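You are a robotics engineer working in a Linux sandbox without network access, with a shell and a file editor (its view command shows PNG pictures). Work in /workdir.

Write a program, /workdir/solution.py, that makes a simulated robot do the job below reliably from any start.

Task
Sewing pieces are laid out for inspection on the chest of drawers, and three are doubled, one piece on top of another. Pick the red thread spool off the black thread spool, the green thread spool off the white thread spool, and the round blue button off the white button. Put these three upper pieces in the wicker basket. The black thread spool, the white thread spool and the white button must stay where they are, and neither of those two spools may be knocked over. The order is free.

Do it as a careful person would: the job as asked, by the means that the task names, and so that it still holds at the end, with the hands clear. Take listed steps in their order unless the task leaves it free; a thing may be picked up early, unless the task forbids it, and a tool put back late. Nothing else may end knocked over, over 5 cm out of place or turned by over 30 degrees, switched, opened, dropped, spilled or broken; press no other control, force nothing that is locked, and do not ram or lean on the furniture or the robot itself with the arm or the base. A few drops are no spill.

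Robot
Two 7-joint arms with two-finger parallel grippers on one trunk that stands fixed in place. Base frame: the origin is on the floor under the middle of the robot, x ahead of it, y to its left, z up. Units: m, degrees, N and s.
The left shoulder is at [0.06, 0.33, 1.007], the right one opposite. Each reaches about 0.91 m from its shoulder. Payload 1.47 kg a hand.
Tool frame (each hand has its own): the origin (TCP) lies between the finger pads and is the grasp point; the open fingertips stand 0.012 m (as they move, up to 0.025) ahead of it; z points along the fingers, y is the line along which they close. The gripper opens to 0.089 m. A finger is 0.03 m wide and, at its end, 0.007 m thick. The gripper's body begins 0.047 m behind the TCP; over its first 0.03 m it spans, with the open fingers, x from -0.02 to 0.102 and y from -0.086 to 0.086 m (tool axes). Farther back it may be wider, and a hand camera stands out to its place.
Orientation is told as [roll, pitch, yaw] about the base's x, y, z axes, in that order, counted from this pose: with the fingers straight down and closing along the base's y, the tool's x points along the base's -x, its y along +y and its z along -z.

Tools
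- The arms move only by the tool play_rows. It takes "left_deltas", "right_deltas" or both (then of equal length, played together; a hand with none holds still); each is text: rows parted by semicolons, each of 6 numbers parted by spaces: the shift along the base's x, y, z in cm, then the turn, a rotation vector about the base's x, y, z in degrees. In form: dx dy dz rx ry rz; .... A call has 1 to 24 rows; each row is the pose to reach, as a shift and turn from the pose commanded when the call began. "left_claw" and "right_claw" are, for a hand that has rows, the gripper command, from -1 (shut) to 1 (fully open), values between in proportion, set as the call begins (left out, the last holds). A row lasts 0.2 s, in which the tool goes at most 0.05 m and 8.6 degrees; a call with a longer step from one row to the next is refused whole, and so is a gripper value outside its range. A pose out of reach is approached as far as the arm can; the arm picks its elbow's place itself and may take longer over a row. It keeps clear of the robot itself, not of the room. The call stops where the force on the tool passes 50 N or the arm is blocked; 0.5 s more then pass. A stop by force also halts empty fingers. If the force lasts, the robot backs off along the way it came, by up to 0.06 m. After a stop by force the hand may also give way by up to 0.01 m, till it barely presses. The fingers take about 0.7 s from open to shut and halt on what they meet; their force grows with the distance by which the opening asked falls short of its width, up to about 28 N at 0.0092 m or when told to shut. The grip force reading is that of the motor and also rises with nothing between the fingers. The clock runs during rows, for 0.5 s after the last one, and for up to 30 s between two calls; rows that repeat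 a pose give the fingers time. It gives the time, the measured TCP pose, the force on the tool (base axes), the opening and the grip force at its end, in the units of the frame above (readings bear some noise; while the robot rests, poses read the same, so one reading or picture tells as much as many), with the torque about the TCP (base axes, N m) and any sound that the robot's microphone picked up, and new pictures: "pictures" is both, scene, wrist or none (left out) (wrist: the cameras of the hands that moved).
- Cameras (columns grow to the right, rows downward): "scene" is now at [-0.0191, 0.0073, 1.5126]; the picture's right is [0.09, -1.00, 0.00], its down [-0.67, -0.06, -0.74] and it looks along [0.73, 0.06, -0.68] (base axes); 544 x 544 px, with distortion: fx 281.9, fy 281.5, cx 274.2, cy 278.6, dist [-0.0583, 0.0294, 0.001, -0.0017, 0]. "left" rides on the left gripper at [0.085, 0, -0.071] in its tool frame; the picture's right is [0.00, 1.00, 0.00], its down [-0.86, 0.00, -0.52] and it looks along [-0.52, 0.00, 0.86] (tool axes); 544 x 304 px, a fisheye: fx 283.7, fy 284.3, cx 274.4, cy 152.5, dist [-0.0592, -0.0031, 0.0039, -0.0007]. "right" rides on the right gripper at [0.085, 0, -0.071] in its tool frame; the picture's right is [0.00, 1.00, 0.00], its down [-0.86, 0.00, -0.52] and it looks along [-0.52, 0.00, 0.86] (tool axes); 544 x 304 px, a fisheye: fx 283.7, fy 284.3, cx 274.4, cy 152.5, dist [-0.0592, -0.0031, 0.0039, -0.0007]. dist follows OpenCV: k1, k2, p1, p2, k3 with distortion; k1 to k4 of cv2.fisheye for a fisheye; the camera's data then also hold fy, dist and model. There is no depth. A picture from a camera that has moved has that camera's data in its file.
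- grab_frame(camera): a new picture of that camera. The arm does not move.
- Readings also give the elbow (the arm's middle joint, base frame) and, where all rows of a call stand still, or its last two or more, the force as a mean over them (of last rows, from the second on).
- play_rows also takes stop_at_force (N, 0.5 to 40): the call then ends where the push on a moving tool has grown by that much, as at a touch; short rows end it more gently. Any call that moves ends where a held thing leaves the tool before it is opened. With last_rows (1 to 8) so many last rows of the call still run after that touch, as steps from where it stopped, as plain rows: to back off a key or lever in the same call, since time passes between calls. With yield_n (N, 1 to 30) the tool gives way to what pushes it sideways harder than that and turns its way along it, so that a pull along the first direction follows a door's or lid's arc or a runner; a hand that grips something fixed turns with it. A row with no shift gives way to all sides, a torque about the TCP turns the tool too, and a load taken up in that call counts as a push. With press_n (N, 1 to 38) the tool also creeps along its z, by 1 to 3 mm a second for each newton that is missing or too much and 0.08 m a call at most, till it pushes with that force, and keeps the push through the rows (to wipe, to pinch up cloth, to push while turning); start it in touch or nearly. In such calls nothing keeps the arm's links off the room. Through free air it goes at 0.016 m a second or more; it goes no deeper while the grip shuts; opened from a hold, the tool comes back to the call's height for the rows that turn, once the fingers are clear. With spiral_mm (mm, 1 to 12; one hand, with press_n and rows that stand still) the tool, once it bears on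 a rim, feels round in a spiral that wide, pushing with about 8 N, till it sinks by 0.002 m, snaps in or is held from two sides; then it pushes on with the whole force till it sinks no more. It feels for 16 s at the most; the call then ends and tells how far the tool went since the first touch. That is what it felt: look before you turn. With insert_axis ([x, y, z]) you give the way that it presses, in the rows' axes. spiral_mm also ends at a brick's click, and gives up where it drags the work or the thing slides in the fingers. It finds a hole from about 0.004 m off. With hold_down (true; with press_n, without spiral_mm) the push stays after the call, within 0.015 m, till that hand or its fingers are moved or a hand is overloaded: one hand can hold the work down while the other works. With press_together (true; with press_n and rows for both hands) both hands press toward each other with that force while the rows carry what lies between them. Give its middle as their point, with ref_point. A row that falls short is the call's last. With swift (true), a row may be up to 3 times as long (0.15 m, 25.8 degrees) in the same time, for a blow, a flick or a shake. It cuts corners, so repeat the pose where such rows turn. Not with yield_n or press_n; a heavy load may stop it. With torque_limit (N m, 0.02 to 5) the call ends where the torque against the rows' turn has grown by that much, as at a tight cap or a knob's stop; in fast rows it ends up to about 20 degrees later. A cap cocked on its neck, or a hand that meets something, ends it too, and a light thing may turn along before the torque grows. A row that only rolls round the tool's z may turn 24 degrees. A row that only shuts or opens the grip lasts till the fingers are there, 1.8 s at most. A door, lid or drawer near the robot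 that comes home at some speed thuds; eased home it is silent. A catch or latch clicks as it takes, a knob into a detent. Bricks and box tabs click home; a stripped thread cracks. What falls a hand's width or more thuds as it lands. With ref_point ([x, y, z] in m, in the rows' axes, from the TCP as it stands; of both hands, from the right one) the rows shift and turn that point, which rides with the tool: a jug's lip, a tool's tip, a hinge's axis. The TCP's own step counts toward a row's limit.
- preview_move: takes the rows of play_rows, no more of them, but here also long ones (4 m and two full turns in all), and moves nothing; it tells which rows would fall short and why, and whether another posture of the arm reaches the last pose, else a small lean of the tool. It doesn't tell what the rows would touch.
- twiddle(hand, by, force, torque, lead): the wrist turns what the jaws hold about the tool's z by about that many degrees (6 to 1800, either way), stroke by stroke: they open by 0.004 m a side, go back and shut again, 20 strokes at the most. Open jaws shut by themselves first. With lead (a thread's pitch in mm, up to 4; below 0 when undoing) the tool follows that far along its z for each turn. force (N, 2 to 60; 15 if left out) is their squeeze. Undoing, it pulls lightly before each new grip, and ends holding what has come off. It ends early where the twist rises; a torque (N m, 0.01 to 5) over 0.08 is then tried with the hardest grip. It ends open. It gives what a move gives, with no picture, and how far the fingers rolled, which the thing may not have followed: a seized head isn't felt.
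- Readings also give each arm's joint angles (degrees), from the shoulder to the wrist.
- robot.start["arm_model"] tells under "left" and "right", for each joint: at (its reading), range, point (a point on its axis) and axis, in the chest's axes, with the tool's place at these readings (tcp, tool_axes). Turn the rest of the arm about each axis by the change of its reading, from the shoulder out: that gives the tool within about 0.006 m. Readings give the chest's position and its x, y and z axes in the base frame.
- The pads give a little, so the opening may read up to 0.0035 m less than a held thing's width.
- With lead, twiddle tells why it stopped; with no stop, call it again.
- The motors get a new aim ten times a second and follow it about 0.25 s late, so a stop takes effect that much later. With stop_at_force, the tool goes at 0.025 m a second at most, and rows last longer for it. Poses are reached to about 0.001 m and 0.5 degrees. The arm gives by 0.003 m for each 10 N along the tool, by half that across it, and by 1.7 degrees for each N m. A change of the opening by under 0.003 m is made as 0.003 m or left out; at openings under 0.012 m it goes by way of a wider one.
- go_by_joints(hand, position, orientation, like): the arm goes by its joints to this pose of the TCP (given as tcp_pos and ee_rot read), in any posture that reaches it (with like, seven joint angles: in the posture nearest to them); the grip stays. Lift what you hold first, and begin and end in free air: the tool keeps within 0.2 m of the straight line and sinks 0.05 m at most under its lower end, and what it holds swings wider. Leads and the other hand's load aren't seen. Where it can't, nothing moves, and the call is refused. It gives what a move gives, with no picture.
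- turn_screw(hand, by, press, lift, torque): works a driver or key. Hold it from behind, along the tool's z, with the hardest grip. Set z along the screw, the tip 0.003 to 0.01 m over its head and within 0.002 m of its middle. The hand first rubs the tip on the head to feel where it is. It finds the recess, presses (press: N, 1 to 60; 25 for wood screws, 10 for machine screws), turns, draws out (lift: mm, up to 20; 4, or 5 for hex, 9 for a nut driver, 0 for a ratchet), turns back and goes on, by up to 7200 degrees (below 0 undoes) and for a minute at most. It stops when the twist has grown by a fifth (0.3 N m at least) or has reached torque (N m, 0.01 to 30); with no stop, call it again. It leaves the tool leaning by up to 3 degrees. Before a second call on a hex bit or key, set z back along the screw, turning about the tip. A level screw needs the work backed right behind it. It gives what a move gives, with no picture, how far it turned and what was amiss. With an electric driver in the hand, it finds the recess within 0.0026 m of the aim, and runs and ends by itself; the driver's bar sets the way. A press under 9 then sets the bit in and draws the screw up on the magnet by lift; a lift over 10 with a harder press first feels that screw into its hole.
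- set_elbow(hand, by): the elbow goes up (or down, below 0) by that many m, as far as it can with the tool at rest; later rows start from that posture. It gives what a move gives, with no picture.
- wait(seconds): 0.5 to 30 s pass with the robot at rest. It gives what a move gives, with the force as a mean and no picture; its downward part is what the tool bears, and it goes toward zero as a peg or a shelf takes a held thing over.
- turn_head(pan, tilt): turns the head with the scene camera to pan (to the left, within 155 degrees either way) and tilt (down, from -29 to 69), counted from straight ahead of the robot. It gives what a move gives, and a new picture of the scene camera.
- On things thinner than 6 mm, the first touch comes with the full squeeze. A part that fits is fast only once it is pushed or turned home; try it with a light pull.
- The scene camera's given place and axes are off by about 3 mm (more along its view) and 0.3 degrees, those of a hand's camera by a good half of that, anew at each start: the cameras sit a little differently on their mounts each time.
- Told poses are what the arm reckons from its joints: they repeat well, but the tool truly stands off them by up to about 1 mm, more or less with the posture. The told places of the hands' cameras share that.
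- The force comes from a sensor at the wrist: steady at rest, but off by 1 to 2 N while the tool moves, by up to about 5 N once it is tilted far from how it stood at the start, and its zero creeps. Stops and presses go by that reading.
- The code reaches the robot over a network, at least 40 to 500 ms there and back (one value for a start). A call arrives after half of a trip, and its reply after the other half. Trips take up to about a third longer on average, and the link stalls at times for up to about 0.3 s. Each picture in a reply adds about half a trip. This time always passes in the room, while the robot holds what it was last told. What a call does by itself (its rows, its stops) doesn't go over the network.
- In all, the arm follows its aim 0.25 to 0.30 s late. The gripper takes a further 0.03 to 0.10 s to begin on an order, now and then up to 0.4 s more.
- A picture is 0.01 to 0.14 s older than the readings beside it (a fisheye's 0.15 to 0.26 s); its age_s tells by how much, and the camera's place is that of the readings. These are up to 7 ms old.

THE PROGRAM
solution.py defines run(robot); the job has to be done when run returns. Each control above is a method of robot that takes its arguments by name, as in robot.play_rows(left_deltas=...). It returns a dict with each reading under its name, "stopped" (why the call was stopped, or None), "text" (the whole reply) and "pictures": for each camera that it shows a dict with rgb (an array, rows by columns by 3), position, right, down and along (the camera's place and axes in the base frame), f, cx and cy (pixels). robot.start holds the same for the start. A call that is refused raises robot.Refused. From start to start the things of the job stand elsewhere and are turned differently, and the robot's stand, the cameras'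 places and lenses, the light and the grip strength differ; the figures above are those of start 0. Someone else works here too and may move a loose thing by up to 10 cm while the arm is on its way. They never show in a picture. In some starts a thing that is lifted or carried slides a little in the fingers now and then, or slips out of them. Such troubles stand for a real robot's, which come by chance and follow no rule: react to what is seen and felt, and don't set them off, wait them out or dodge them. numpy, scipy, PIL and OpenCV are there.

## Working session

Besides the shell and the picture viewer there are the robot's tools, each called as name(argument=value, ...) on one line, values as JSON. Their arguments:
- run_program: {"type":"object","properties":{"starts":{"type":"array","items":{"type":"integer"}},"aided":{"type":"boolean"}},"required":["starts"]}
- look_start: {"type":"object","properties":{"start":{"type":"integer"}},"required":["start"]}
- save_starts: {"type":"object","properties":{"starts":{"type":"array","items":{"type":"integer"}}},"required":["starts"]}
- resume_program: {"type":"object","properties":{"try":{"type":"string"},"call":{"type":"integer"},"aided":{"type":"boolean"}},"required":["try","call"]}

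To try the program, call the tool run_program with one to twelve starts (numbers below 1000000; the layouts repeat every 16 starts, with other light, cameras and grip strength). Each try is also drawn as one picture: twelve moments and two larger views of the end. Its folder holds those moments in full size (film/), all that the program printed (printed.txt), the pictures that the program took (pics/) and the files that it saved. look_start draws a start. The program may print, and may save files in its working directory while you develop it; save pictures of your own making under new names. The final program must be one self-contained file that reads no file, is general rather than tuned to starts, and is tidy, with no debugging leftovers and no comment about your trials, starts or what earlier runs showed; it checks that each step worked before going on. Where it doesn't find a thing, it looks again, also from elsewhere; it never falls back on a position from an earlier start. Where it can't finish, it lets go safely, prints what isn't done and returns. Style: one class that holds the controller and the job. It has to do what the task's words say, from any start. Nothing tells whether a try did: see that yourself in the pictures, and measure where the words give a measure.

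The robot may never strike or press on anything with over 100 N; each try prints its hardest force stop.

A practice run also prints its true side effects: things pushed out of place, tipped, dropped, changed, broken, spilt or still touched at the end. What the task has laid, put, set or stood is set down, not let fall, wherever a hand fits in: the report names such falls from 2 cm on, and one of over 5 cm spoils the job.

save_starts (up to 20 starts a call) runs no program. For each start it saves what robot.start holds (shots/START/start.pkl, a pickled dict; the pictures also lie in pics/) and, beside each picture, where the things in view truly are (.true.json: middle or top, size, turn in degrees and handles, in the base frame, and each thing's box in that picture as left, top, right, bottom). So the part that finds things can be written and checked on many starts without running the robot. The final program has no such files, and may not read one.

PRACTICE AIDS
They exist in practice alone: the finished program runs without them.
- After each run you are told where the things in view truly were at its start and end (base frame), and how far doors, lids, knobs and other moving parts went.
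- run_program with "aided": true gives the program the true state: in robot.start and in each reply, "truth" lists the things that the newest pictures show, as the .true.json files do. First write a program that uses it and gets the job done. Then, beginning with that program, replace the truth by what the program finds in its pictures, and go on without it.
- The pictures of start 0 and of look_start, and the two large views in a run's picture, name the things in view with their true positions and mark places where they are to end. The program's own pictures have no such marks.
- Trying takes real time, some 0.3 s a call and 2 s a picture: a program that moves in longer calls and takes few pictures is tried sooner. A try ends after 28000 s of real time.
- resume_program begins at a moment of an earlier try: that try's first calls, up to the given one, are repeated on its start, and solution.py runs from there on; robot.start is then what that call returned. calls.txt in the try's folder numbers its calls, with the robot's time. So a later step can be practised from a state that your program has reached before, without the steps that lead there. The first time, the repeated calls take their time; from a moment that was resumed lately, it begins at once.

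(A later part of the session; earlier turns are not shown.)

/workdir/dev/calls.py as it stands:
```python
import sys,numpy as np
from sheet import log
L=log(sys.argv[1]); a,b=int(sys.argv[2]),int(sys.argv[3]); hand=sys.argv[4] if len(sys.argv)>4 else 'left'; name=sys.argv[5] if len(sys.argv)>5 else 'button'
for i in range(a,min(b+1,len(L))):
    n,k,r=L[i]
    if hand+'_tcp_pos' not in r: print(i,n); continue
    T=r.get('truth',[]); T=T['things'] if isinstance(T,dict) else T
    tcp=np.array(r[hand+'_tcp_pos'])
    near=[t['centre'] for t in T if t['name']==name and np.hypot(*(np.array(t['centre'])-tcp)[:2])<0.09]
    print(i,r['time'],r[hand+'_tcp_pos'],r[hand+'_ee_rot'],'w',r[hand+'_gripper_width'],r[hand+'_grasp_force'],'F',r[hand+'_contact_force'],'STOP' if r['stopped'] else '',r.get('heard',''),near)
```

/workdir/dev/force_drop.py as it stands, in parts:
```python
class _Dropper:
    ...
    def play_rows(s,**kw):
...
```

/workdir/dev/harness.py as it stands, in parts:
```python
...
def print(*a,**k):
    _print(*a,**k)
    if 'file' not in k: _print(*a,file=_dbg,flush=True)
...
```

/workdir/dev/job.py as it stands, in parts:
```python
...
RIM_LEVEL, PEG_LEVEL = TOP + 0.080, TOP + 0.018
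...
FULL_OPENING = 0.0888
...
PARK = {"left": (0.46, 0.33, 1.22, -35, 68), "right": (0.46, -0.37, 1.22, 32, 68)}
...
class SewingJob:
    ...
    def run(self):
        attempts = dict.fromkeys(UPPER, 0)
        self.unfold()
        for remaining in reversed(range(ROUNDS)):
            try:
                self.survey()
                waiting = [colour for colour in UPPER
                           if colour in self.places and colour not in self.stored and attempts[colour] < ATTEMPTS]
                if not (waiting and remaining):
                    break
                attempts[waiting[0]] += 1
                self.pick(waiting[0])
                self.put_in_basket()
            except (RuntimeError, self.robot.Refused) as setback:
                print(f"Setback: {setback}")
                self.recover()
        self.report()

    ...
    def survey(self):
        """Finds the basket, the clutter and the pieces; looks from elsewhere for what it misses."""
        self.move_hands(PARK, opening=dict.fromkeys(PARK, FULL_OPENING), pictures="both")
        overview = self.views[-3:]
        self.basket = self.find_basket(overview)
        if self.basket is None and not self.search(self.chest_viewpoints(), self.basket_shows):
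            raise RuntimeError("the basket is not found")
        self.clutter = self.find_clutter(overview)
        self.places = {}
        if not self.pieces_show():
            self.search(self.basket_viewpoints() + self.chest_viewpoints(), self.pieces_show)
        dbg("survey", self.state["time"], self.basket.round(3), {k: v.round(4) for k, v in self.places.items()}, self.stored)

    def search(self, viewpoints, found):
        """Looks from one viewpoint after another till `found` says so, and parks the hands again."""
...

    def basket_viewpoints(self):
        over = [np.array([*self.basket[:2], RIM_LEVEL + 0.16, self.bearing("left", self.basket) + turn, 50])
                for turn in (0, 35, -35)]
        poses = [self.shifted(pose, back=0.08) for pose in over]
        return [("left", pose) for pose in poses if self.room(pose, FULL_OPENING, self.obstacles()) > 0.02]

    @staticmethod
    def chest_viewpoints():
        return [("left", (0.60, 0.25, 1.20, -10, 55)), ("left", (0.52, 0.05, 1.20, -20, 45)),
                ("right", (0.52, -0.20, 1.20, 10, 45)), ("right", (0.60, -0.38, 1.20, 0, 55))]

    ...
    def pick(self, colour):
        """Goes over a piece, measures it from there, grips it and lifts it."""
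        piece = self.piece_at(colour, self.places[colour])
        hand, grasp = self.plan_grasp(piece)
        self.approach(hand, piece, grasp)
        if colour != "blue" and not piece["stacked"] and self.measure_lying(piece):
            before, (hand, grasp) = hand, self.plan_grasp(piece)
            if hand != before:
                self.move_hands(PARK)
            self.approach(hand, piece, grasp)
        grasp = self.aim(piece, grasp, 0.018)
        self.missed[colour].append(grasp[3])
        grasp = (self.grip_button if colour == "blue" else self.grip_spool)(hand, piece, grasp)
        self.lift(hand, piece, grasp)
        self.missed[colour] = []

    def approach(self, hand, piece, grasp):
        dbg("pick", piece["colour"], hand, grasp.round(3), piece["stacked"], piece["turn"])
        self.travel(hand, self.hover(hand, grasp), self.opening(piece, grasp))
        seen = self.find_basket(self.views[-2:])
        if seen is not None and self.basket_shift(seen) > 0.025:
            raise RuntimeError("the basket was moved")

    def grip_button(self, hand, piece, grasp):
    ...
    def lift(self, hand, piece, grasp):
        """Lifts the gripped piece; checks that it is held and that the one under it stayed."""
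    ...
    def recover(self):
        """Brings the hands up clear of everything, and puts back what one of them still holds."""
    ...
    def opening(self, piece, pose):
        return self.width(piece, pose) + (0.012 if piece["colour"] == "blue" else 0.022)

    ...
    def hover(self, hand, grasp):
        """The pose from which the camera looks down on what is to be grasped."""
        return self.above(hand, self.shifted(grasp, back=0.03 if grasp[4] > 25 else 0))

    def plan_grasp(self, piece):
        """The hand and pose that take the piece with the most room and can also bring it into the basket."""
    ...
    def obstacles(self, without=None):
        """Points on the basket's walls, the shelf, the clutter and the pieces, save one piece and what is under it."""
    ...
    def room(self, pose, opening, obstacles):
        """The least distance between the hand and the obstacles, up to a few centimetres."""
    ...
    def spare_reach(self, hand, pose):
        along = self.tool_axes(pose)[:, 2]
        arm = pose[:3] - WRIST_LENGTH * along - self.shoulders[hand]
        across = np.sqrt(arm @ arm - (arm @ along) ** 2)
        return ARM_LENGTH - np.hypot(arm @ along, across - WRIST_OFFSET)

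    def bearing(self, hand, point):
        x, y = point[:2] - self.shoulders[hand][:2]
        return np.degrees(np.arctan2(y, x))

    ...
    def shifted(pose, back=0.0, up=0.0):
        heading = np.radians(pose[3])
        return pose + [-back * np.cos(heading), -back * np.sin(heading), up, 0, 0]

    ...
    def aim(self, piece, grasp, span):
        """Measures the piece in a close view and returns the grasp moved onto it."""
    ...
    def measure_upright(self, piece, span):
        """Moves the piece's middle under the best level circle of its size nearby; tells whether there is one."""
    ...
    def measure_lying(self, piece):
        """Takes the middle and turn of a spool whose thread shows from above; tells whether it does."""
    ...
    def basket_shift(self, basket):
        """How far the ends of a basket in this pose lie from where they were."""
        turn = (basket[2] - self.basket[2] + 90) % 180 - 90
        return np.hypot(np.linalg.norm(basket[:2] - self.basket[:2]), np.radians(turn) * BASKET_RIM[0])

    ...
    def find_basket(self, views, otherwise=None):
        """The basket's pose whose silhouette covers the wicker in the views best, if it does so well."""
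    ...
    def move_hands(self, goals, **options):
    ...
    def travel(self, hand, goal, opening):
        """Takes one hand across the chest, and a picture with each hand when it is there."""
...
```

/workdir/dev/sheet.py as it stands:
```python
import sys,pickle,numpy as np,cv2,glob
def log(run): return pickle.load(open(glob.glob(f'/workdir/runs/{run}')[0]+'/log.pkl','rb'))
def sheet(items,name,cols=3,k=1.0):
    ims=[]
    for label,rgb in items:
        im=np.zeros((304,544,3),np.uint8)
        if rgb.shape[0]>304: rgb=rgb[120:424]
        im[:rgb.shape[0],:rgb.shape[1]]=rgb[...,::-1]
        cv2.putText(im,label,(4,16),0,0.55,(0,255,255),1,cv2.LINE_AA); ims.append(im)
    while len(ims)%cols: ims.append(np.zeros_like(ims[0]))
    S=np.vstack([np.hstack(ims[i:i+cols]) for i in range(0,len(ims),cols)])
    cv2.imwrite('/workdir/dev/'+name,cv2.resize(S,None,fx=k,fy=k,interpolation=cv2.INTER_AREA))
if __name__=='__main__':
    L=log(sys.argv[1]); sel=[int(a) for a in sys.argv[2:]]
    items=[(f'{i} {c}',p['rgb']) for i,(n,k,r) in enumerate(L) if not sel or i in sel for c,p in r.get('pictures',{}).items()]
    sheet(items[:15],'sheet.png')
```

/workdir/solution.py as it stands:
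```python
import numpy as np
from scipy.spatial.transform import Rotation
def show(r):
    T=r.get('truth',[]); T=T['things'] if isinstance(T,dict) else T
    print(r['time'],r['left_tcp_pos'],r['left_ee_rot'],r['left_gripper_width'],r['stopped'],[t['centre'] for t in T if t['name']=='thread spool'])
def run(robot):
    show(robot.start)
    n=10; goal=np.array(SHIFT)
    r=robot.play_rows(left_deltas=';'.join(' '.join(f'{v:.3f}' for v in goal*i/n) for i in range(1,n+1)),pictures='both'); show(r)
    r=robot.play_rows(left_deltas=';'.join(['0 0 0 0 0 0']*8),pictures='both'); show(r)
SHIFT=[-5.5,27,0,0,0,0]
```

```bash
cd /workdir/dev && cat > probe_carry.py <<'E'
import numpy as np
def show(r):
    T=r.get('truth',[]); T=T['things'] if isinstance(T,dict) else T
    print(r['time'],r['left_tcp_pos'],r['left_ee_rot'],r['left_gripper_width'],r['left_grasp_force'],(r['stopped'] or '')[:20],[t['centre'] for t in T if t['name']=='thread spool' and abs(t['centre'][2]-0.971)>0.002])
def go(robot,goal,n,hold=1,**k):
    goal=np.array(goal,float)
    r=robot.play_rows(left_deltas=';'.join(' '.join(f'{v:.3f}' for v in goal*min(i,n)/n) for i in range(1,n+1+hold)),**k); show(r); return r
def run(robot):
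    show(robot.start)
    h=np.radians(robot.start['left_ee_rot'][2]-180); c,s=np.cos(h),np.sin(h)
    go(robot,[-BACK*c,-BACK*s,-DOWN,0,0,0],3)
    go(robot,[0]*6,3,left_claw=2*WIDTH/0.0888-1)
    go(robot,[0,0,1.5,0,0,0],3)
    go(robot,[-2.6,1.5,4.2+DOWN,0,0,0],3,pictures='wrist')
    go(robot,[-5.5,27,0,0,0,0],10,pictures='both')
    go(robot,[0]*6,16,pictures='both')
E
(cat probe_carry.py; echo "BACK,DOWN,WIDTH=0.5,0,0.016") > ../solution.py
```

```text
(no output)
```

resume_program(try="018_start39", call=48, aided=true)

```text
start 39: the program ran to its end; ended at 159 s after 6 calls; force stops 0; side effects: none; picture: runs/021_start39/film.png
truly, at the start (base frame, m): button middle [0.57, 0.03, 0.955], turned 180.0 degrees; peg basket middle [0.65, 0.22, 0.99], turned 180.0 degrees; thread spool middle [0.69, 0.05, 1.014], turned 180.0 degrees; thread spool middle [0.69, -0.05, 1.014], turned 180.0 degrees; thread spool middle [0.69, 0.05, 0.971], turned 180.0 degrees; thread spool middle [0.69, -0.05, 0.971], turned 180.0 degrees; broken half button middle [0.592, -0.063, 0.952], turned -150.0 degrees; lint roller middle [0.577, -0.379, 0.976], turned -80.0 degrees; button middle [0.69, -0.142, 0.952], turned -80.0 degrees; button middle [0.695, -0.172, 0.952], turned -130.0 degrees; sprung jaw of the clothes peg middle [0.616, 0.173, 0.963], turned to -0.0 degrees (shut 0.0, open 16.0); clothes peg middle [0.61, 0.18, 0.963], turned 0.0 degrees
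truly, at the end (base frame, m): button middle [0.646, 0.221, 0.967], turned -64.0 degrees; peg basket middle [0.65, 0.22, 0.99], turned 180.0 degrees; thread spool middle [0.683, 0.22, 0.989], turned -173.0 degrees; thread spool middle [0.6, -0.04, 0.964], turned -70.0 degrees; thread spool middle [0.69, 0.05, 0.971], turned 180.0 degrees; thread spool middle [0.69, -0.05, 0.971], turned 180.0 degrees; button middle [0.57, 0.03, 0.952], turned 180.0 degrees; clothes peg middle [0.604, 0.157, 0.963], turned -179.0 degrees; sprung jaw of the clothes peg middle [0.616, 0.174, 0.963], turned to -0.0 degrees (shut 0.0, open 16.0); sprung jaw of the clothes peg middle [0.598, 0.164, 0.963], turned to -0.0 degrees (shut 0.0, open 16.0); clothes peg middle [0.61, 0.18, 0.963], turned 0.0 degrees; sprung jaw of the clothes peg middle [0.612, 0.191, 0.963], turned to -0.0 degrees (shut 0.0, open 16.0); clothes peg middle [0.606, 0.197, 0.963], turned 2.0 degrees; sprung jaw of the clothes peg middle [0.613, 0.208, 0.963], turned to -0.0 degrees (shut 0.0, open 16.0); sprung jaw of the clothes peg middle [0.696, 0.156, 0.963], turned to -0.0 degrees (shut 0.0, open 16.0); clothes peg middle [0.689, 0.163, 0.963], turned 2.0 degrees
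truly, parts that move: sprung jaw of the clothes peg turns from 0 (shut) to 16 (open) degrees: -0 at the start, -0 to -0 on the way, -0 at the end; roll of the lint roller turns from 0 (shut) to 360 (open) degrees: -0 at the start, -0 to -0 on the way, -0 at the end; sprung jaw of the clothes peg turns from 0 (shut) to 16 (open) degrees: -0 at the start, -0 to -0 on the way, -0 at the end; sprung jaw of the clothes peg turns from 0 (shut) to 16 (open) degrees: -0 at the start, -0 to -0 on the way, -0 at the end; sprung jaw of the clothes peg turns from 0 (shut) to 16 (open) degrees: -0 at the start, -0 to -0 on the way, -0 at the end; sprung jaw of the clothes peg turns from 0 (shut) to 16 (open) degrees: -0 at the start, -0 to -0 on the way, -0 at the end; sprung jaw of the clothes peg turns from 0 (shut) to 16 (open) degrees: -0 at the start, -0 to -0 on the way, -0 at the end; sprung jaw of the clothes peg turns from 0 (shut) to 16 (open) degrees: -0 at the start, -0 to -0 on the way, -0 at the end
143.2 [0.6902, -0.047, 1.0315] [0.2, 35.1, 149.1] 0.05 0.0  [[0.683, 0.22, 0.989], [0.69, -0.05, 1.014]]
145.0 [0.6859, -0.0442, 1.032] [0.2, 35.1, 149.1] 0.05 0.1  [[0.683, 0.22, 0.989], [0.69, -0.05, 1.014]]
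147.3 [0.686, -0.0442, 1.0323] [0.2, 35.1, 149.3] 0.0273 28.1  [[0.683, 0.22, 0.989], [0.691, -0.049, 1.015]]
149.2 [0.6858, -0.0441, 1.0462] [0.2, 35.1, 149.3] 0.0273 27.4  [[0.683, 0.22, 0.989], [0.69, -0.049, 1.029]]
151.0 [0.6601, -0.0289, 1.0885] [0.3, 35.1, 149.3] 0.0273 28.0  [[0.683, 0.22, 0.989], [0.665, -0.034, 1.071]]
153.6 [0.6249, 0.1388, 1.0881] [0.3, 35.2, 149.2] 0.016 0.0 stopped in row 7 (le [[0.683, 0.22, 0.989], [0.563, 0.063, 0.964]]
158.6 [0.6252, 0.1389, 1.0877] [0.2, 35.1, 149.3] 0.016 0.1  [[0.683, 0.22, 0.989], [0.6, -0.04, 0.964]]
```

```bash
cd /workdir/dev && python3 creep.py 010 011 012 | grep -i "LOST\|S d=\[ *-\?[2-9]" | cut -c1-230; python3 - <<'E'
s=open('probe_carry.py').read()
s=s.replace("""    go(robot,[-5.5,27,0,0,0,0],10,pictures='both')
""","""    ys=[-3,-6,-9,-12,-9,-6,-3,0,-3,-6,-9,-12,-12]
    show(robot.play_rows(left_deltas=';'.join(f'-2 {y} 0 0 0 0' for y in ys),pictures='both'))
""")
open('probe_carry.py','w').write(s)
E
(cat probe_carry.py; echo "BACK,DOWN,WIDTH=1.0,0,0.016") > ../solution.py
```

```text
010_start6 B z=[22.3 23.5 23.1] w=[22. 22. 22.] F27 LOST | B z=[23.2 23.4 23.2 23.  23.7 23.6] w=[21.5 21.5 21.5 21.5 21.5 21.5] F28  | S d=[1.  0.4 0.9] | S d=[-0.9 -0.1  0.3]
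010_start9 B z=[23.3 23.2 23.1] w=[21.5 21.5 21.5] F28 LOST | B z=[23.3 23.3 23.5 24.2 24.4 24.7] w=[21.5 21.5 21.2 21.2 21.2 21.2] F28  | S d=[-0.9 -0.   1.5] | S d=[-1.5 -0.2  0.1]
011_start19 B z=[24.2 23.5 23.3 24.2] w=[21.7 21.7 21.7 21.7] F26 LOST | S d=[-0.5  0.5 -0.1] | S d=[-1.2 -0.8 -0.3]
011_start22 B z=[24.8] w=[21.6] F28 LOST | B z=[23.7 23.5 24.1 23.8 24.3 23.8] w=[21.6 21.6 21.6 21.6 21.6 21.6] F28  | S d=[-0.2  0.   0.2] | S d=[-0.9 -0.6  0.6]
011_start24 B z=[24.  23.5 23.7 24.4] w=[22.1 22.1 22.1 21.6] F24 LOST | S d=[0.1 0.1 0.9] | S d=[-0.2  0.3  0.7]
```

resume_program(try="018_start39", call=48, aided=true)

```text
start 39: the program ran to its end; ended at 161 s after 6 calls; force stops 0; side effects: thread is still touched; picture: runs/022_start39/film.png
truly, at the start (base frame, m): button middle [0.57, 0.03, 0.955], turned 180.0 degrees; peg basket middle [0.65, 0.22, 0.99], turned 180.0 degrees; thread spool middle [0.69, 0.05, 1.014], turned 180.0 degrees; thread spool middle [0.69, -0.05, 1.014], turned 180.0 degrees; thread spool middle [0.69, 0.05, 0.971], turned 180.0 degrees; thread spool middle [0.69, -0.05, 0.971], turned 180.0 degrees; broken half button middle [0.592, -0.063, 0.952], turned -150.0 degrees; lint roller middle [0.577, -0.379, 0.976], turned -80.0 degrees; button middle [0.69, -0.142, 0.952], turned -80.0 degrees; button middle [0.695, -0.172, 0.952], turned -130.0 degrees; sprung jaw of the clothes peg middle [0.616, 0.173, 0.963], turned to -0.0 degrees (shut 0.0, open 16.0); clothes peg middle [0.61, 0.18, 0.963], turned 0.0 degrees
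truly, at the end (base frame, m): button middle [0.646, 0.221, 0.967], turned -64.0 degrees; peg basket middle [0.65, 0.22, 0.99], turned 180.0 degrees; thread spool middle [0.683, 0.22, 0.989], turned -173.0 degrees; thread spool middle [0.644, -0.154, 1.071], turned 180.0 degrees; thread spool middle [0.69, 0.05, 0.971], turned 180.0 degrees; thread spool middle [0.69, -0.05, 0.971], turned 180.0 degrees; button middle [0.57, 0.03, 0.952], turned 180.0 degrees; button middle [0.69, -0.142, 0.952], turned -80.0 degrees; button middle [0.695, -0.172, 0.952], turned -130.0 degrees; broken half button middle [0.592, -0.063, 0.952], turned -150.0 degrees; measuring jug middle [0.82, -0.14, 1.022], turned -120.0 degrees; lint roller middle [0.577, -0.379, 0.976], turned -80.0 degrees; water bottle middle [0.83, 0.0, 1.056], turned 180.0 degrees; lid middle [0.83, 0.0, 1.16], turned 180.0 degrees; funnel middle [0.819, -0.295, 1.012], turned -160.0 degrees; roll of the lint roller middle [0.586, -0.432, 0.976], turned to -0.0 degrees (shut 0.0, open 360.0)
truly, parts that move: sprung jaw of the clothes peg turns from 0 (shut) to 16 (open) degrees: -0 at the start, -0 to -0 on the way, -0 at the end; sprung jaw of the clothes peg turns from 0 (shut) to 16 (open) degrees: -0 at the start, -0 to -0 on the way, -0 at the end; top chest drawer slides from 0 (shut) to 343 (open) mm: 0 at the start, 0 to 0 on the way, 0 at the end; sprung jaw of the clothes peg turns from 0 (shut) to 16 (open) degrees: -0 at the start, -0 to -0 on the way, -0 at the end; sprung jaw of the clothes peg turns from 0 (shut) to 16 (open) degrees: -0 at the start, -0 to -0 on the way, -0 at the end; roll of the lint roller turns from 0 (shut) to 360 (open) degrees: -0 at the start, -0 to -0 on the way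, -0 at the end
143.2 [0.6902, -0.047, 1.0315] [0.2, 35.1, 149.1] 0.05 0.0  [[0.683, 0.22, 0.989], [0.69, -0.05, 1.014]]
145.0 [0.6821, -0.0417, 1.032] [0.2, 35.1, 149.1] 0.05 0.1  [[0.683, 0.22, 0.989], [0.69, -0.05, 1.014]]
147.3 [0.6819, -0.042, 1.032] [0.2, 35.1, 149.3] 0.0275 27.7  [[0.683, 0.22, 0.989], [0.69, -0.049, 1.015]]
149.2 [0.6817, -0.0423, 1.0464] [0.2, 35.1, 149.3] 0.0275 27.4  [[0.683, 0.22, 0.989], [0.69, -0.05, 1.029]]
151.0 [0.6556, -0.0269, 1.0886] [0.2, 35.1, 149.3] 0.0275 27.2  [[0.683, 0.22, 0.989], [0.664, -0.034, 1.071]]
155.0 [0.6355, -0.1472, 1.088] [0.3, 35.1, 149.3] 0.0275 27.9  [[0.683, 0.22, 0.989], [0.644, -0.154, 1.071]]
159.9 [0.6355, -0.147, 1.0883] [0.3, 35.1, 149.3] 0.0273 27.4  [[0.683, 0.22, 0.989], [0.644, -0.154, 1.071]]
```

```bash
cd /workdir/dev && python3 - <<'E'
s=open('probe_carry.py').read()
s=s.replace("""    ys=[-3,-6,-9,-12,-9,-6,-3,0,-3,-6,-9,-12,-12]
    show(robot.play_rows(left_deltas=';'.join(f'-2 {y} 0 0 0 0' for y in ys),pictures='both'))
""","""    go(robot,[-5.5,27,0,0,0,0],10,pictures='both')
""")
open('probe_carry.py','w').write(s)
E
(cat probe_carry.py; echo "BACK,DOWN,WIDTH=1.0,0,0.016") > ../solution.py
```

```text
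(no output)
```

resume_program(try="018_start39", call=48, aided=true)

```text
start 39: the program ran to its end; ended at 160 s after 6 calls; force stops 0; side effects: thread is still touched; picture: runs/023_start39/film.png
truly, at the start (base frame, m): button middle [0.57, 0.03, 0.955], turned 180.0 degrees; peg basket middle [0.65, 0.22, 0.99], turned 180.0 degrees; thread spool middle [0.69, 0.05, 1.014], turned 180.0 degrees; thread spool middle [0.69, -0.05, 1.014], turned 180.0 degrees; thread spool middle [0.69, 0.05, 0.971], turned 180.0 degrees; thread spool middle [0.69, -0.05, 0.971], turned 180.0 degrees; broken half button middle [0.592, -0.063, 0.952], turned -150.0 degrees; lint roller middle [0.577, -0.379, 0.976], turned -80.0 degrees; button middle [0.69, -0.142, 0.952], turned -80.0 degrees; button middle [0.695, -0.172, 0.952], turned -130.0 degrees; sprung jaw of the clothes peg middle [0.616, 0.173, 0.963], turned to -0.0 degrees (shut 0.0, open 16.0); clothes peg middle [0.61, 0.18, 0.963], turned 0.0 degrees
truly, at the end (base frame, m): button middle [0.646, 0.221, 0.967], turned -64.0 degrees; peg basket middle [0.65, 0.22, 0.99], turned 180.0 degrees; thread spool middle [0.683, 0.22, 0.989], turned -173.0 degrees; thread spool middle [0.61, 0.236, 1.072], turned 180.0 degrees; thread spool middle [0.69, 0.05, 0.971], turned 180.0 degrees; thread spool middle [0.69, -0.05, 0.971], turned 180.0 degrees; button middle [0.57, 0.03, 0.952], turned 180.0 degrees; sprung jaw of the clothes peg middle [0.611, 0.242, 0.963], turned to -0.0 degrees (shut 0.0, open 16.0); clothes peg middle [0.605, 0.249, 0.963], turned -1.0 degrees; clothes peg middle [0.606, 0.232, 0.963], turned 2.0 degrees; clothes peg middle [0.602, 0.259,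 0.963], turned -179.0 degrees; sprung jaw of the clothes peg middle [0.612, 0.225, 0.963], turned to -0.0 degrees (shut 0.0, open 16.0); sprung jaw of the clothes peg middle [0.596, 0.266, 0.963], turned to -0.0 degrees (shut 0.0, open 16.0); clothes peg middle [0.608, 0.215, 0.963], turned -1.0 degrees; clothes peg middle [0.606, 0.276, 0.963], turned 179.0 degrees; sprung jaw of the clothes peg middle [0.613, 0.208, 0.963], turned to -0.0 degrees (shut 0.0, open 16.0)
truly, parts that move: sprung jaw of the clothes peg turns from 0 (shut) to 16 (open) degrees: -0 at the start, -0 to -0 on the way, -0 at the end; sprung jaw of the clothes peg turns from 0 (shut) to 16 (open) degrees: -0 at the start, -0 to -0 on the way, -0 at the end; top chest drawer slides from 0 (shut) to 343 (open) mm: 0 at the start, 0 to 0 on the way, 0 at the end; sprung jaw of the clothes peg turns from 0 (shut) to 16 (open) degrees: -0 at the start, -0 to -0 on the way, -0 at the end; sprung jaw of the clothes peg turns from 0 (shut) to 16 (open) degrees: -0 at the start, -0 to -0 on the way, -0 at the end; sprung jaw of the clothes peg turns from 0 (shut) to 16 (open) degrees: -0 at the start, -0 to -0 on the way, -0 at the end; sprung jaw of the clothes peg turns from 0 (shut) to 16 (open) degrees: -0 at the start, -0 to -0 on the way, -0 at the end; sprung jaw of the clothes peg turns from 0 (shut) to 16 (open) degrees: -0 at the start, -0 to -0 on the way, -0 at the end
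143.2 [0.6902, -0.047, 1.0315] [0.2, 35.1, 149.1] 0.05 0.0  [[0.683, 0.22, 0.989], [0.69, -0.05, 1.014]]
145.0 [0.6821, -0.0417, 1.032] [0.2, 35.1, 149.1] 0.05 0.1  [[0.683, 0.22, 0.989], [0.69, -0.05, 1.014]]
147.3 [0.6819, -0.042, 1.032] [0.2, 35.1, 149.3] 0.0275 27.7  [[0.683, 0.22, 0.989], [0.69, -0.049, 1.015]]
149.2 [0.6817, -0.0423, 1.0464] [0.2, 35.1, 149.3] 0.0275 27.4  [[0.683, 0.22, 0.989], [0.69, -0.05, 1.029]]
151.0 [0.6556, -0.0269, 1.0886] [0.2, 35.1, 149.3] 0.0275 27.2  [[0.683, 0.22, 0.989], [0.664, -0.034, 1.071]]
154.6 [0.6008, 0.2432, 1.089] [0.3, 35.1, 149.4] 0.0273 27.9  [[0.683, 0.22, 0.989], [0.61, 0.236, 1.072]]
159.5 [0.6008, 0.243, 1.0889] [0.3, 35.1, 149.3] 0.0273 27.9  [[0.683, 0.22, 0.989], [0.61, 0.236, 1.072]]
```

```bash
cd /workdir/dev && cat > mkreplay.py <<'E'
import sys
from sheet import log
run,a,b,back,down=sys.argv[1],int(sys.argv[2]),int(sys.argv[3]),float(sys.argv[4]),float(sys.argv[5])
L=log(run); calls=[{k:v for k,v in L[i][1].items() if not k.startswith('right')} for i in range(a,b+1)]
s=open('probe_carry.py').read().split('def run')[0]
s+=f'''
CALLS={calls!r}
def run(robot):
    show(robot.start)
    h=np.radians(robot.start['left_ee_rot'][2]-180); c,s=np.cos(h),np.sin(h)
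    go(robot,[-{back}*c,-{back}*s,-{down},0,0,0],3)
    for k in CALLS:
        r=robot.play_rows(**k); show(r)
        if r['stopped']: break
    go(robot,[0]*6,16,pictures='both')
'''
open('/workdir/solution.py','w').write(s)
E
python3 mkreplay.py 018_start32 55 59 1.0 0
```

```text
(no output)
```

resume_program(try="018_start32", call=56, aided=true)

```text
start 32: the program ran to its end; ended at 142 s after 7 calls; force stops 1, the hardest at 66 N; side effects: none; picture: runs/024_start32/film.png
truly, at the start (base frame, m): button middle [0.537, -0.15, 0.955], turned 180.0 degrees; peg basket middle [0.641, 0.134, 0.99], turned -94.0 degrees; thread spool middle [0.657, -0.13, 1.014], turned 180.0 degrees; thread spool middle [0.657, -0.23, 1.014], turned 180.0 degrees; thread spool middle [0.657, -0.13, 0.971], turned 180.0 degrees; thread spool middle [0.657, -0.23, 0.971], turned 180.0 degrees; clothes peg middle [0.626, 0.09, 0.963], turned 89.0 degrees; sprung jaw of the clothes peg middle [0.631, 0.169, 0.963], turned to -0.0 degrees (shut 0.0, open 16.0); sprung jaw of the clothes peg middle [0.633, 0.096, 0.963], turned to -0.0 degrees (shut 0.0, open 16.0); clothes peg middle [0.638, 0.174, 0.963], turned -94.0 degrees; clothes peg middle [0.644, 0.091, 0.963], turned 85.0 degrees; sprung jaw of the clothes peg middle [0.651, 0.096, 0.963], turned to -0.0 degrees (shut 0.0, open 16.0); clothes peg middle [0.649, 0.174, 0.963], turned 87.0 degrees; sprung jaw of the clothes peg middle [0.656, 0.179, 0.963], turned to -0.0 degrees (shut 0.0, open 16.0); clothes peg middle [0.661, 0.088, 0.963], turned 89.0 degrees; sprung jaw of the clothes peg middle [0.668, 0.094, 0.963], turned to -0.0 degrees (shut 0.0, open 16.0)
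truly, at the end (base frame, m): button middle [0.649, 0.137, 0.97], turned -97.0 degrees; peg basket middle [0.65, 0.138, 0.99], turned -96.0 degrees; thread spool middle [0.636, 0.096, 0.989], turned -179.0 degrees; thread spool middle [0.515, 0.045, 0.964], turned -133.0 degrees; thread spool middle [0.657, -0.13, 0.971], turned 180.0 degrees; thread spool middle [0.657, -0.23, 0.971], turned 180.0 degrees; button middle [0.537, -0.15, 0.952], turned 180.0 degrees; clothes peg middle [0.606, 0.093, 0.963], turned -92.0 degrees; sprung jaw of the clothes peg middle [0.599, 0.087, 0.963], turned to -0.0 degrees (shut 0.0, open 16.0); clothes peg middle [0.592, 0.101, 0.963], turned -93.0 degrees; clothes peg middle [0.632, 0.094, 0.963], turned 87.0 degrees; sprung jaw of the clothes peg middle [0.622, 0.101, 0.963], turned to -0.0 degrees (shut 0.0, open 16.0); sprung jaw of the clothes peg middle [0.639, 0.099, 0.963], turned to -0.0 degrees (shut 0.0, open 16.0); clothes peg middle [0.614, 0.095, 0.963], turned 86.0 degrees; sprung jaw of the clothes peg middle [0.585, 0.096, 0.963], turned to -0.0 degrees (shut 0.0, open 16.0); clothes peg middle [0.65, 0.094, 0.963], turned 85.0 degrees
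truly, parts that move: sprung jaw of the clothes peg turns from 0 (shut) to 16 (open) degrees: -0 at the start, -0 to -0 on the way, -0 at the end; sprung jaw of the clothes peg turns from 0 (shut) to 16 (open) degrees: -0 at the start, -0 to -0 on the way, -0 at the end; sprung jaw of the clothes peg turns from 0 (shut) to 16 (open) degrees: -0 at the start, -0 to -0 on the way, -0 at the end; sprung jaw of the clothes peg turns from 0 (shut) to 16 (open) degrees: -0 at the start, -0 to -0 on the way, -0 at the end; sprung jaw of the clothes peg turns from 0 (shut) to 16 (open) degrees: -0 at the start, -0 to -0 on the way, -0 at the end; roll of the lint roller turns from 0 (shut) to 360 (open) degrees: -0 at the start, -0 to -0 on the way, -0 at the end; sprung jaw of the clothes peg turns from 0 (shut) to 16 (open) degrees: -0 at the start, -0 to -0 on the way, -0 at the end; top chest drawer slides from 0 (shut) to 343 (open) mm: 0 at the start, 0 to 0 on the way, 0 at the end
128.4 [0.6578, -0.2286, 1.0311] [0.2, 40.0, 136.9] 0.0503 0.0  [[0.636, 0.096, 0.989], [0.657, -0.23, 1.014]]
129.8 [0.6504, -0.222, 1.0314] [0.2, 40.1, 137.0] 0.0503 0.2  [[0.636, 0.096, 0.989], [0.657, -0.23, 1.014]]
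131.6 [0.6504, -0.2221, 1.0314] [0.2, 40.0, 136.9] 0.0272 22.1  [[0.636, 0.096, 0.989], [0.657, -0.23, 1.015]]
133.0 [0.6505, -0.2223, 1.0467] [0.2, 40.1, 136.9] 0.0272 22.9  [[0.636, 0.096, 0.989], [0.657, -0.231, 1.03]]
134.7 [0.6279, -0.201, 1.0878] [-0.3, 40.0, 136.2] 0.0272 22.5  [[0.636, 0.096, 0.989], [0.634, -0.209, 1.071]]
136.3 [0.6039, -0.1028, 1.0884] [0.0, 36.2, 151.4] 0.0272 23.3  [[0.636, 0.096, 0.989], [0.611, -0.108, 1.071]]
137.6 [0.622, 0.0089, 1.0871] [0.1, 32.1, 168.3] 0.0156 0.0 stopped in row 4 (le [[0.636, 0.096, 0.989], [0.519, 0.041, 0.967]]
141.7 [0.6217, 0.0087, 1.0872] [0.0, 32.0, 168.1] 0.0156 0.1  [[0.636, 0.096, 0.989], [0.515, 0.045, 0.964]]
```

```bash
cd /workdir/dev && python3 calls.py 018_start32 13 15 right button; python3 calls.py 018_start39 12 20 left button; cat ../runs/018_start34/debug.txt | grep -v "    basket" | sed -n 12,22p | cut -c1-200; python3 - <<'E'
from sheet import log,sheet
a=log('018_start32'); b=log('018_start39'); c=log('018_start34')
sheet([('32/13 right',a[13][2]['pictures']['right']['rgb']),('39/13 left',b[13][2]['pictures']['left']['rgb']),('34/12 right',c[12][2]['pictures']['right']['rgb'])],'sheet.png')
for L,i in ((c,12),(b,13)):
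    T=L[i][2]['truth']; T=T['things'] if isinstance(T,dict) else T
    print([{k:v for k,v in t.items() if k in('name','centre','size','turn','turn_deg','yaw')} for t in T if t['name'] in('button','peg basket')])
E
cat t4.py
```

```text
13 36.5 [0.5865, -0.0128, 1.0875] [-0.1, 20.4, -103.8] w 0.034 0.1 F [-0.1, -0.2, 0.2]   [[0.591, -0.011, 0.952]]
14 38.4 [0.5919, -0.0155, 1.044] [0.7, 23.3, -103.5] w 0.0359 0.2 F [-1.8, -1.5, -0.4] STOP  [[0.591, -0.011, 0.952]]
15 39.9 [0.589, -0.0122, 1.0911] [-0.1, 22.8, -103.5] w 0.0395 0.1 F [-0.3, 0.0, 0.0]   [[0.591, -0.011, 0.952]]
12 38.3 [0.46, 0.329, 1.2193] [0.1, 67.9, 145.0] w 0.0888 0.0 F [-0.4, 0.2, -0.2]   []
13 44.4 [0.6077, 0.0754, 1.0883] [-0.1, 2.3, 110.1] w 0.0344 0.0 F [-0.1, -0.1, -0.6]   [[0.606, 0.077, 0.952], [0.57, 0.03, 0.952]]
14 47.5 [0.6085, 0.0774, 0.9871] [0.1, 2.1, 110.2] w 0.0344 0.0 F [-0.1, 0.1, -0.5]   [[0.57, 0.03, 0.952]]
15 50.7 [0.6094, 0.0772, 0.9754] [-0.1, 1.7, 110.2] w 0.0344 0.0 F [0.2, -0.3, 0.0] STOP  [[0.57, 0.03, 0.952]]
16 52.2 [0.6094, 0.0774, 0.9756] [0.0, 2.1, 110.1] w 0.0344 0.3 F [0.3, -0.3, 0.5]   [[0.57, 0.03, 0.952]]
17 54.2 [0.6095, 0.0774, 0.9762] [0.0, 2.1, 110.1] w 0.0092 0.2 F [0.4, 0.1, 0.8]   [[0.57, 0.03, 0.952]]
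18 56.5 [0.6095, 0.0774, 0.9762] [0.0, 2.1, 110.1] w 0.034 0.0 F [0.2, -0.5, -0.8]   [[0.57, 0.03, 0.952]]
19 58.9 [0.6093, 0.0781, 1.0875] [0.0, 2.1, 110.1] w 0.034 0.0 F [0.4, 0.1, -0.7]   [[0.57, 0.03, 0.952]]
20 62.5 [0.4601, 0.3298, 1.2197] [-0.1, 67.8, 145.0] w 0.0888 0.1 F [-0.1, 0.0, -0.2]   []
FORCED DROP of carry 0 at [0.6212, 0.0498, 1.088]
  STOP call 11 forced drop None
Setback: forced drop
        call 12 ['scene', 'right', 'left']
survey 34.4 [  0.659   0.16  -11.242] {'green': array([ 0.6896, -0.0912,  1.0075]), 'red': array([0.6901, 0.0095, 1.0076]), 'blue': array([0.6256, 0.0448, 0.9508])} set()
    left inf [  0.626   0.042   0.975 -86.764   2.   ]
    right inf [  0.628   0.044   0.975 -26.463   2.   ]
Setback: no hand can bring the blue button to the basket
        call 13 ['scene', 'right', 'left']
survey 38.1 [  0.659   0.16  -11.148] {'green': array([ 0.6893, -0.0909,  1.0079]), 'red': array([0.6898, 0.0094, 1.008 ]), 'blue': array([0.6249, 0.0448, 0.9517])} set()
    left inf [  0.625   0.042   0.975 -86.793   2.   ]
[{'name': 'button', 'centre': [0.626, 0.042, 0.952], 'size': [0.022, 0.021, 0.004], 'yaw': 143.0}, {'name': 'peg basket', 'centre': [0.657, 0.157, 0.99], 'size': [0.26, 0.18, 0.08], 'yaw': 169.0}, {'name': 'button', 'centre': [0.57, -0.013, 0.952], 'size': [0.022, 0.021, 0.004], 'yaw': -180.0}]
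[{'name': 'button', 'centre': [0.606, 0.077, 0.952], 'size': [0.022, 0.021, 0.004], 'yaw': -28.0}, {'name': 'peg basket', 'centre': [0.65, 0.22, 0.99], 'size': [0.26, 0.18, 0.08], 'yaw': 180.0}, {'name': 'button', 'centre': [0.57, 0.03, 0.952], 'size': [0.022, 0.021, 0.004], 'yaw': 180.0}]
import job,time,numpy as np
from job import *
from sheet import log
job.dbg=print
np.set_printoptions(suppress=True,linewidth=200)
class R: pass
def make(L,upto):
    r=R(); r.start=L[0][2]; j=SewingJob(r); j.note(L[upto][2]); return j
if __name__=='__main__':
  for run in ['007_start0','007_start1','007_start2','007_start4']:
    L=log(run); t=time.time(); j=make(L,3); j.basket=j.find_basket(j.views); t1=time.time()
    j.clutter=j.find_clutter(j.views); t2=time.time(); print(j.pieces_show(),j.places,j.stored,len(j.clutter)); t3=time.time()
    for c in UPPER:
        p=j.piece_at(c,j.places[c]); h,g=j.plan_grasp(p); d=j.plan_drop(h,p,g); j.load=dict(p); del j.places[c]; j.uncovered[c]=p['middle']-[0,0,p['height']/2]
        print(c,h,g.round(3),d[1].round(3),'via',j.plan_way(j.hover(h,g),j.at_level(d[1],TRAVEL_LEVEL),0.028).round(3)); j.load=None
        j.places[c]=np.array([*d[1][:2],0.985]); j.stored.add(c)
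    print(t1-t,t2-t1,t3-t2,time.time()-t3)
```

View /workdir/dev/sheet.png

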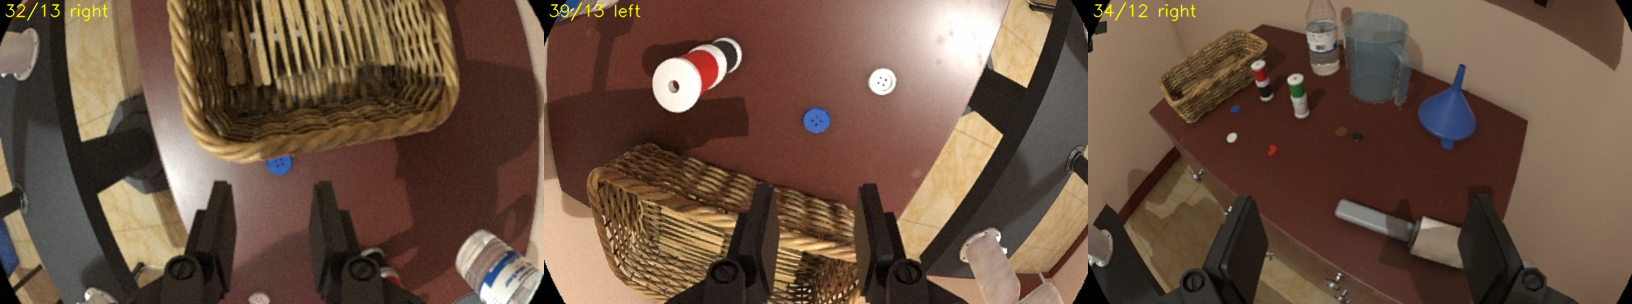

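```bash
cd /workdir/dev && cp job.py job_v3.py && python3 - <<'E'
s=open('job.py').read()
def rep(a,b,n=1):
    global s
    assert s.count(a)==n,(s.count(a),a)
    s=s.replace(a,b)

rep('''            try:
                self.survey()
''','''            try:
                self.clear_hands()
                self.survey()
''')
rep('''                attempts[waiting[0]] += 1
                self.pick(waiting[0])
''','''                colour = min(waiting, key=attempts.get)
                attempts[colour] += 1
                self.pick(colour)
''')
rep('''                print(f"Setback: {setback}")
                self.recover()
''','''                print(f"Setback: {setback}")
                self.views = []
''')
rep('''            self.search(self.basket_viewpoints() + self.chest_viewpoints(), self.pieces_show)''',
    '''            self.search(self.viewpoints_over(self.basket[:2]) + self.chest_viewpoints(), self.pieces_show)''')
rep('''    def basket_viewpoints(self):
        over = [np.array([*self.basket[:2], RIM_LEVEL + 0.16, self.bearing("left", self.basket) + turn, 50])
                for turn in (0, 35, -35)]
        poses = [self.shifted(pose, back=0.08) for pose in over]
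        return [("left", pose) for pose in poses if self.room(pose, FULL_OPENING, self.obstacles()) > 0.02]
''','''    def viewpoints_over(self, point):
        """The poses, with room and within reach, from which the nearer hand's camera looks down on a point."""
        hand = "left" if point[1] > -0.05 else "right"
        poses = [self.shifted(np.array([*point[:2], RIM_LEVEL + 0.16, self.bearing(hand, point) + turn, 50]), back=0.08)
                 for turn in (0, 35, -35)]
        return [(hand, pose) for pose in poses
                if self.spare_reach(hand, pose) > 0 and self.room(pose, FULL_OPENING, self.obstacles()) > 0.02]
''')
rep('''        hand, grasp = self.plan_grasp(piece)
        self.approach(hand, piece, grasp)
        if colour != "blue" and not piece["stacked"] and self.measure_lying(piece):
            before, (hand, grasp) = hand, self.plan_grasp(piece)
            if hand != before:
                self.move_hands(PARK)
            self.approach(hand, piece, grasp)
        grasp = self.aim(piece, grasp, 0.018)
        self.missed[colour].append(grasp[3])
        grasp = (self.grip_button if colour == "blue" else self.grip_spool)(hand, piece, grasp)
        self.lift(hand, piece, grasp)
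        self.missed[colour] = []

    def approach(self, hand, piece, grasp):
        dbg("pick", piece["colour"], hand, grasp.round(3), piece["stacked"], piece["turn"])
        self.travel(hand, self.hover(hand, grasp), self.opening(piece, grasp))
        seen = self.find_basket(self.views[-2:])
        if seen is not None and self.basket_shift(seen) > 0.025:
            raise RuntimeError("the basket was moved")
''','''        if colour != "blue" and not piece["stacked"]:
            self.search(self.viewpoints_over(piece["middle"]),
                        lambda: self.measure_lying(piece) or self.measure_upright(piece, 0.018))
        hand, grasp = self.plan_grasp(piece)
        dbg("pick", piece["colour"], hand, grasp.round(3), piece["stacked"], piece["turn"])
        self.missed[colour].append(grasp[3])
        self.travel(hand, self.hover(hand, grasp), self.opening(piece, grasp))
        try:
            if self.basket_shift(self.find_basket(self.views[-2:], otherwise=self.basket)) > 0.025:
                raise RuntimeError("the basket was moved")
            grasp = self.aim(piece, grasp, 0.018)
        except RuntimeError:
            self.missed[colour].pop()
            raise
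        self.way_out = hand, grasp
        grasp = (self.grip_button if colour == "blue" else self.grip_spool)(hand, piece, grasp)
        self.lift(hand, piece, grasp)
        self.missed[colour] = []
''')
open('job.py','w').write(s)
E
```

```text
(no output)
```

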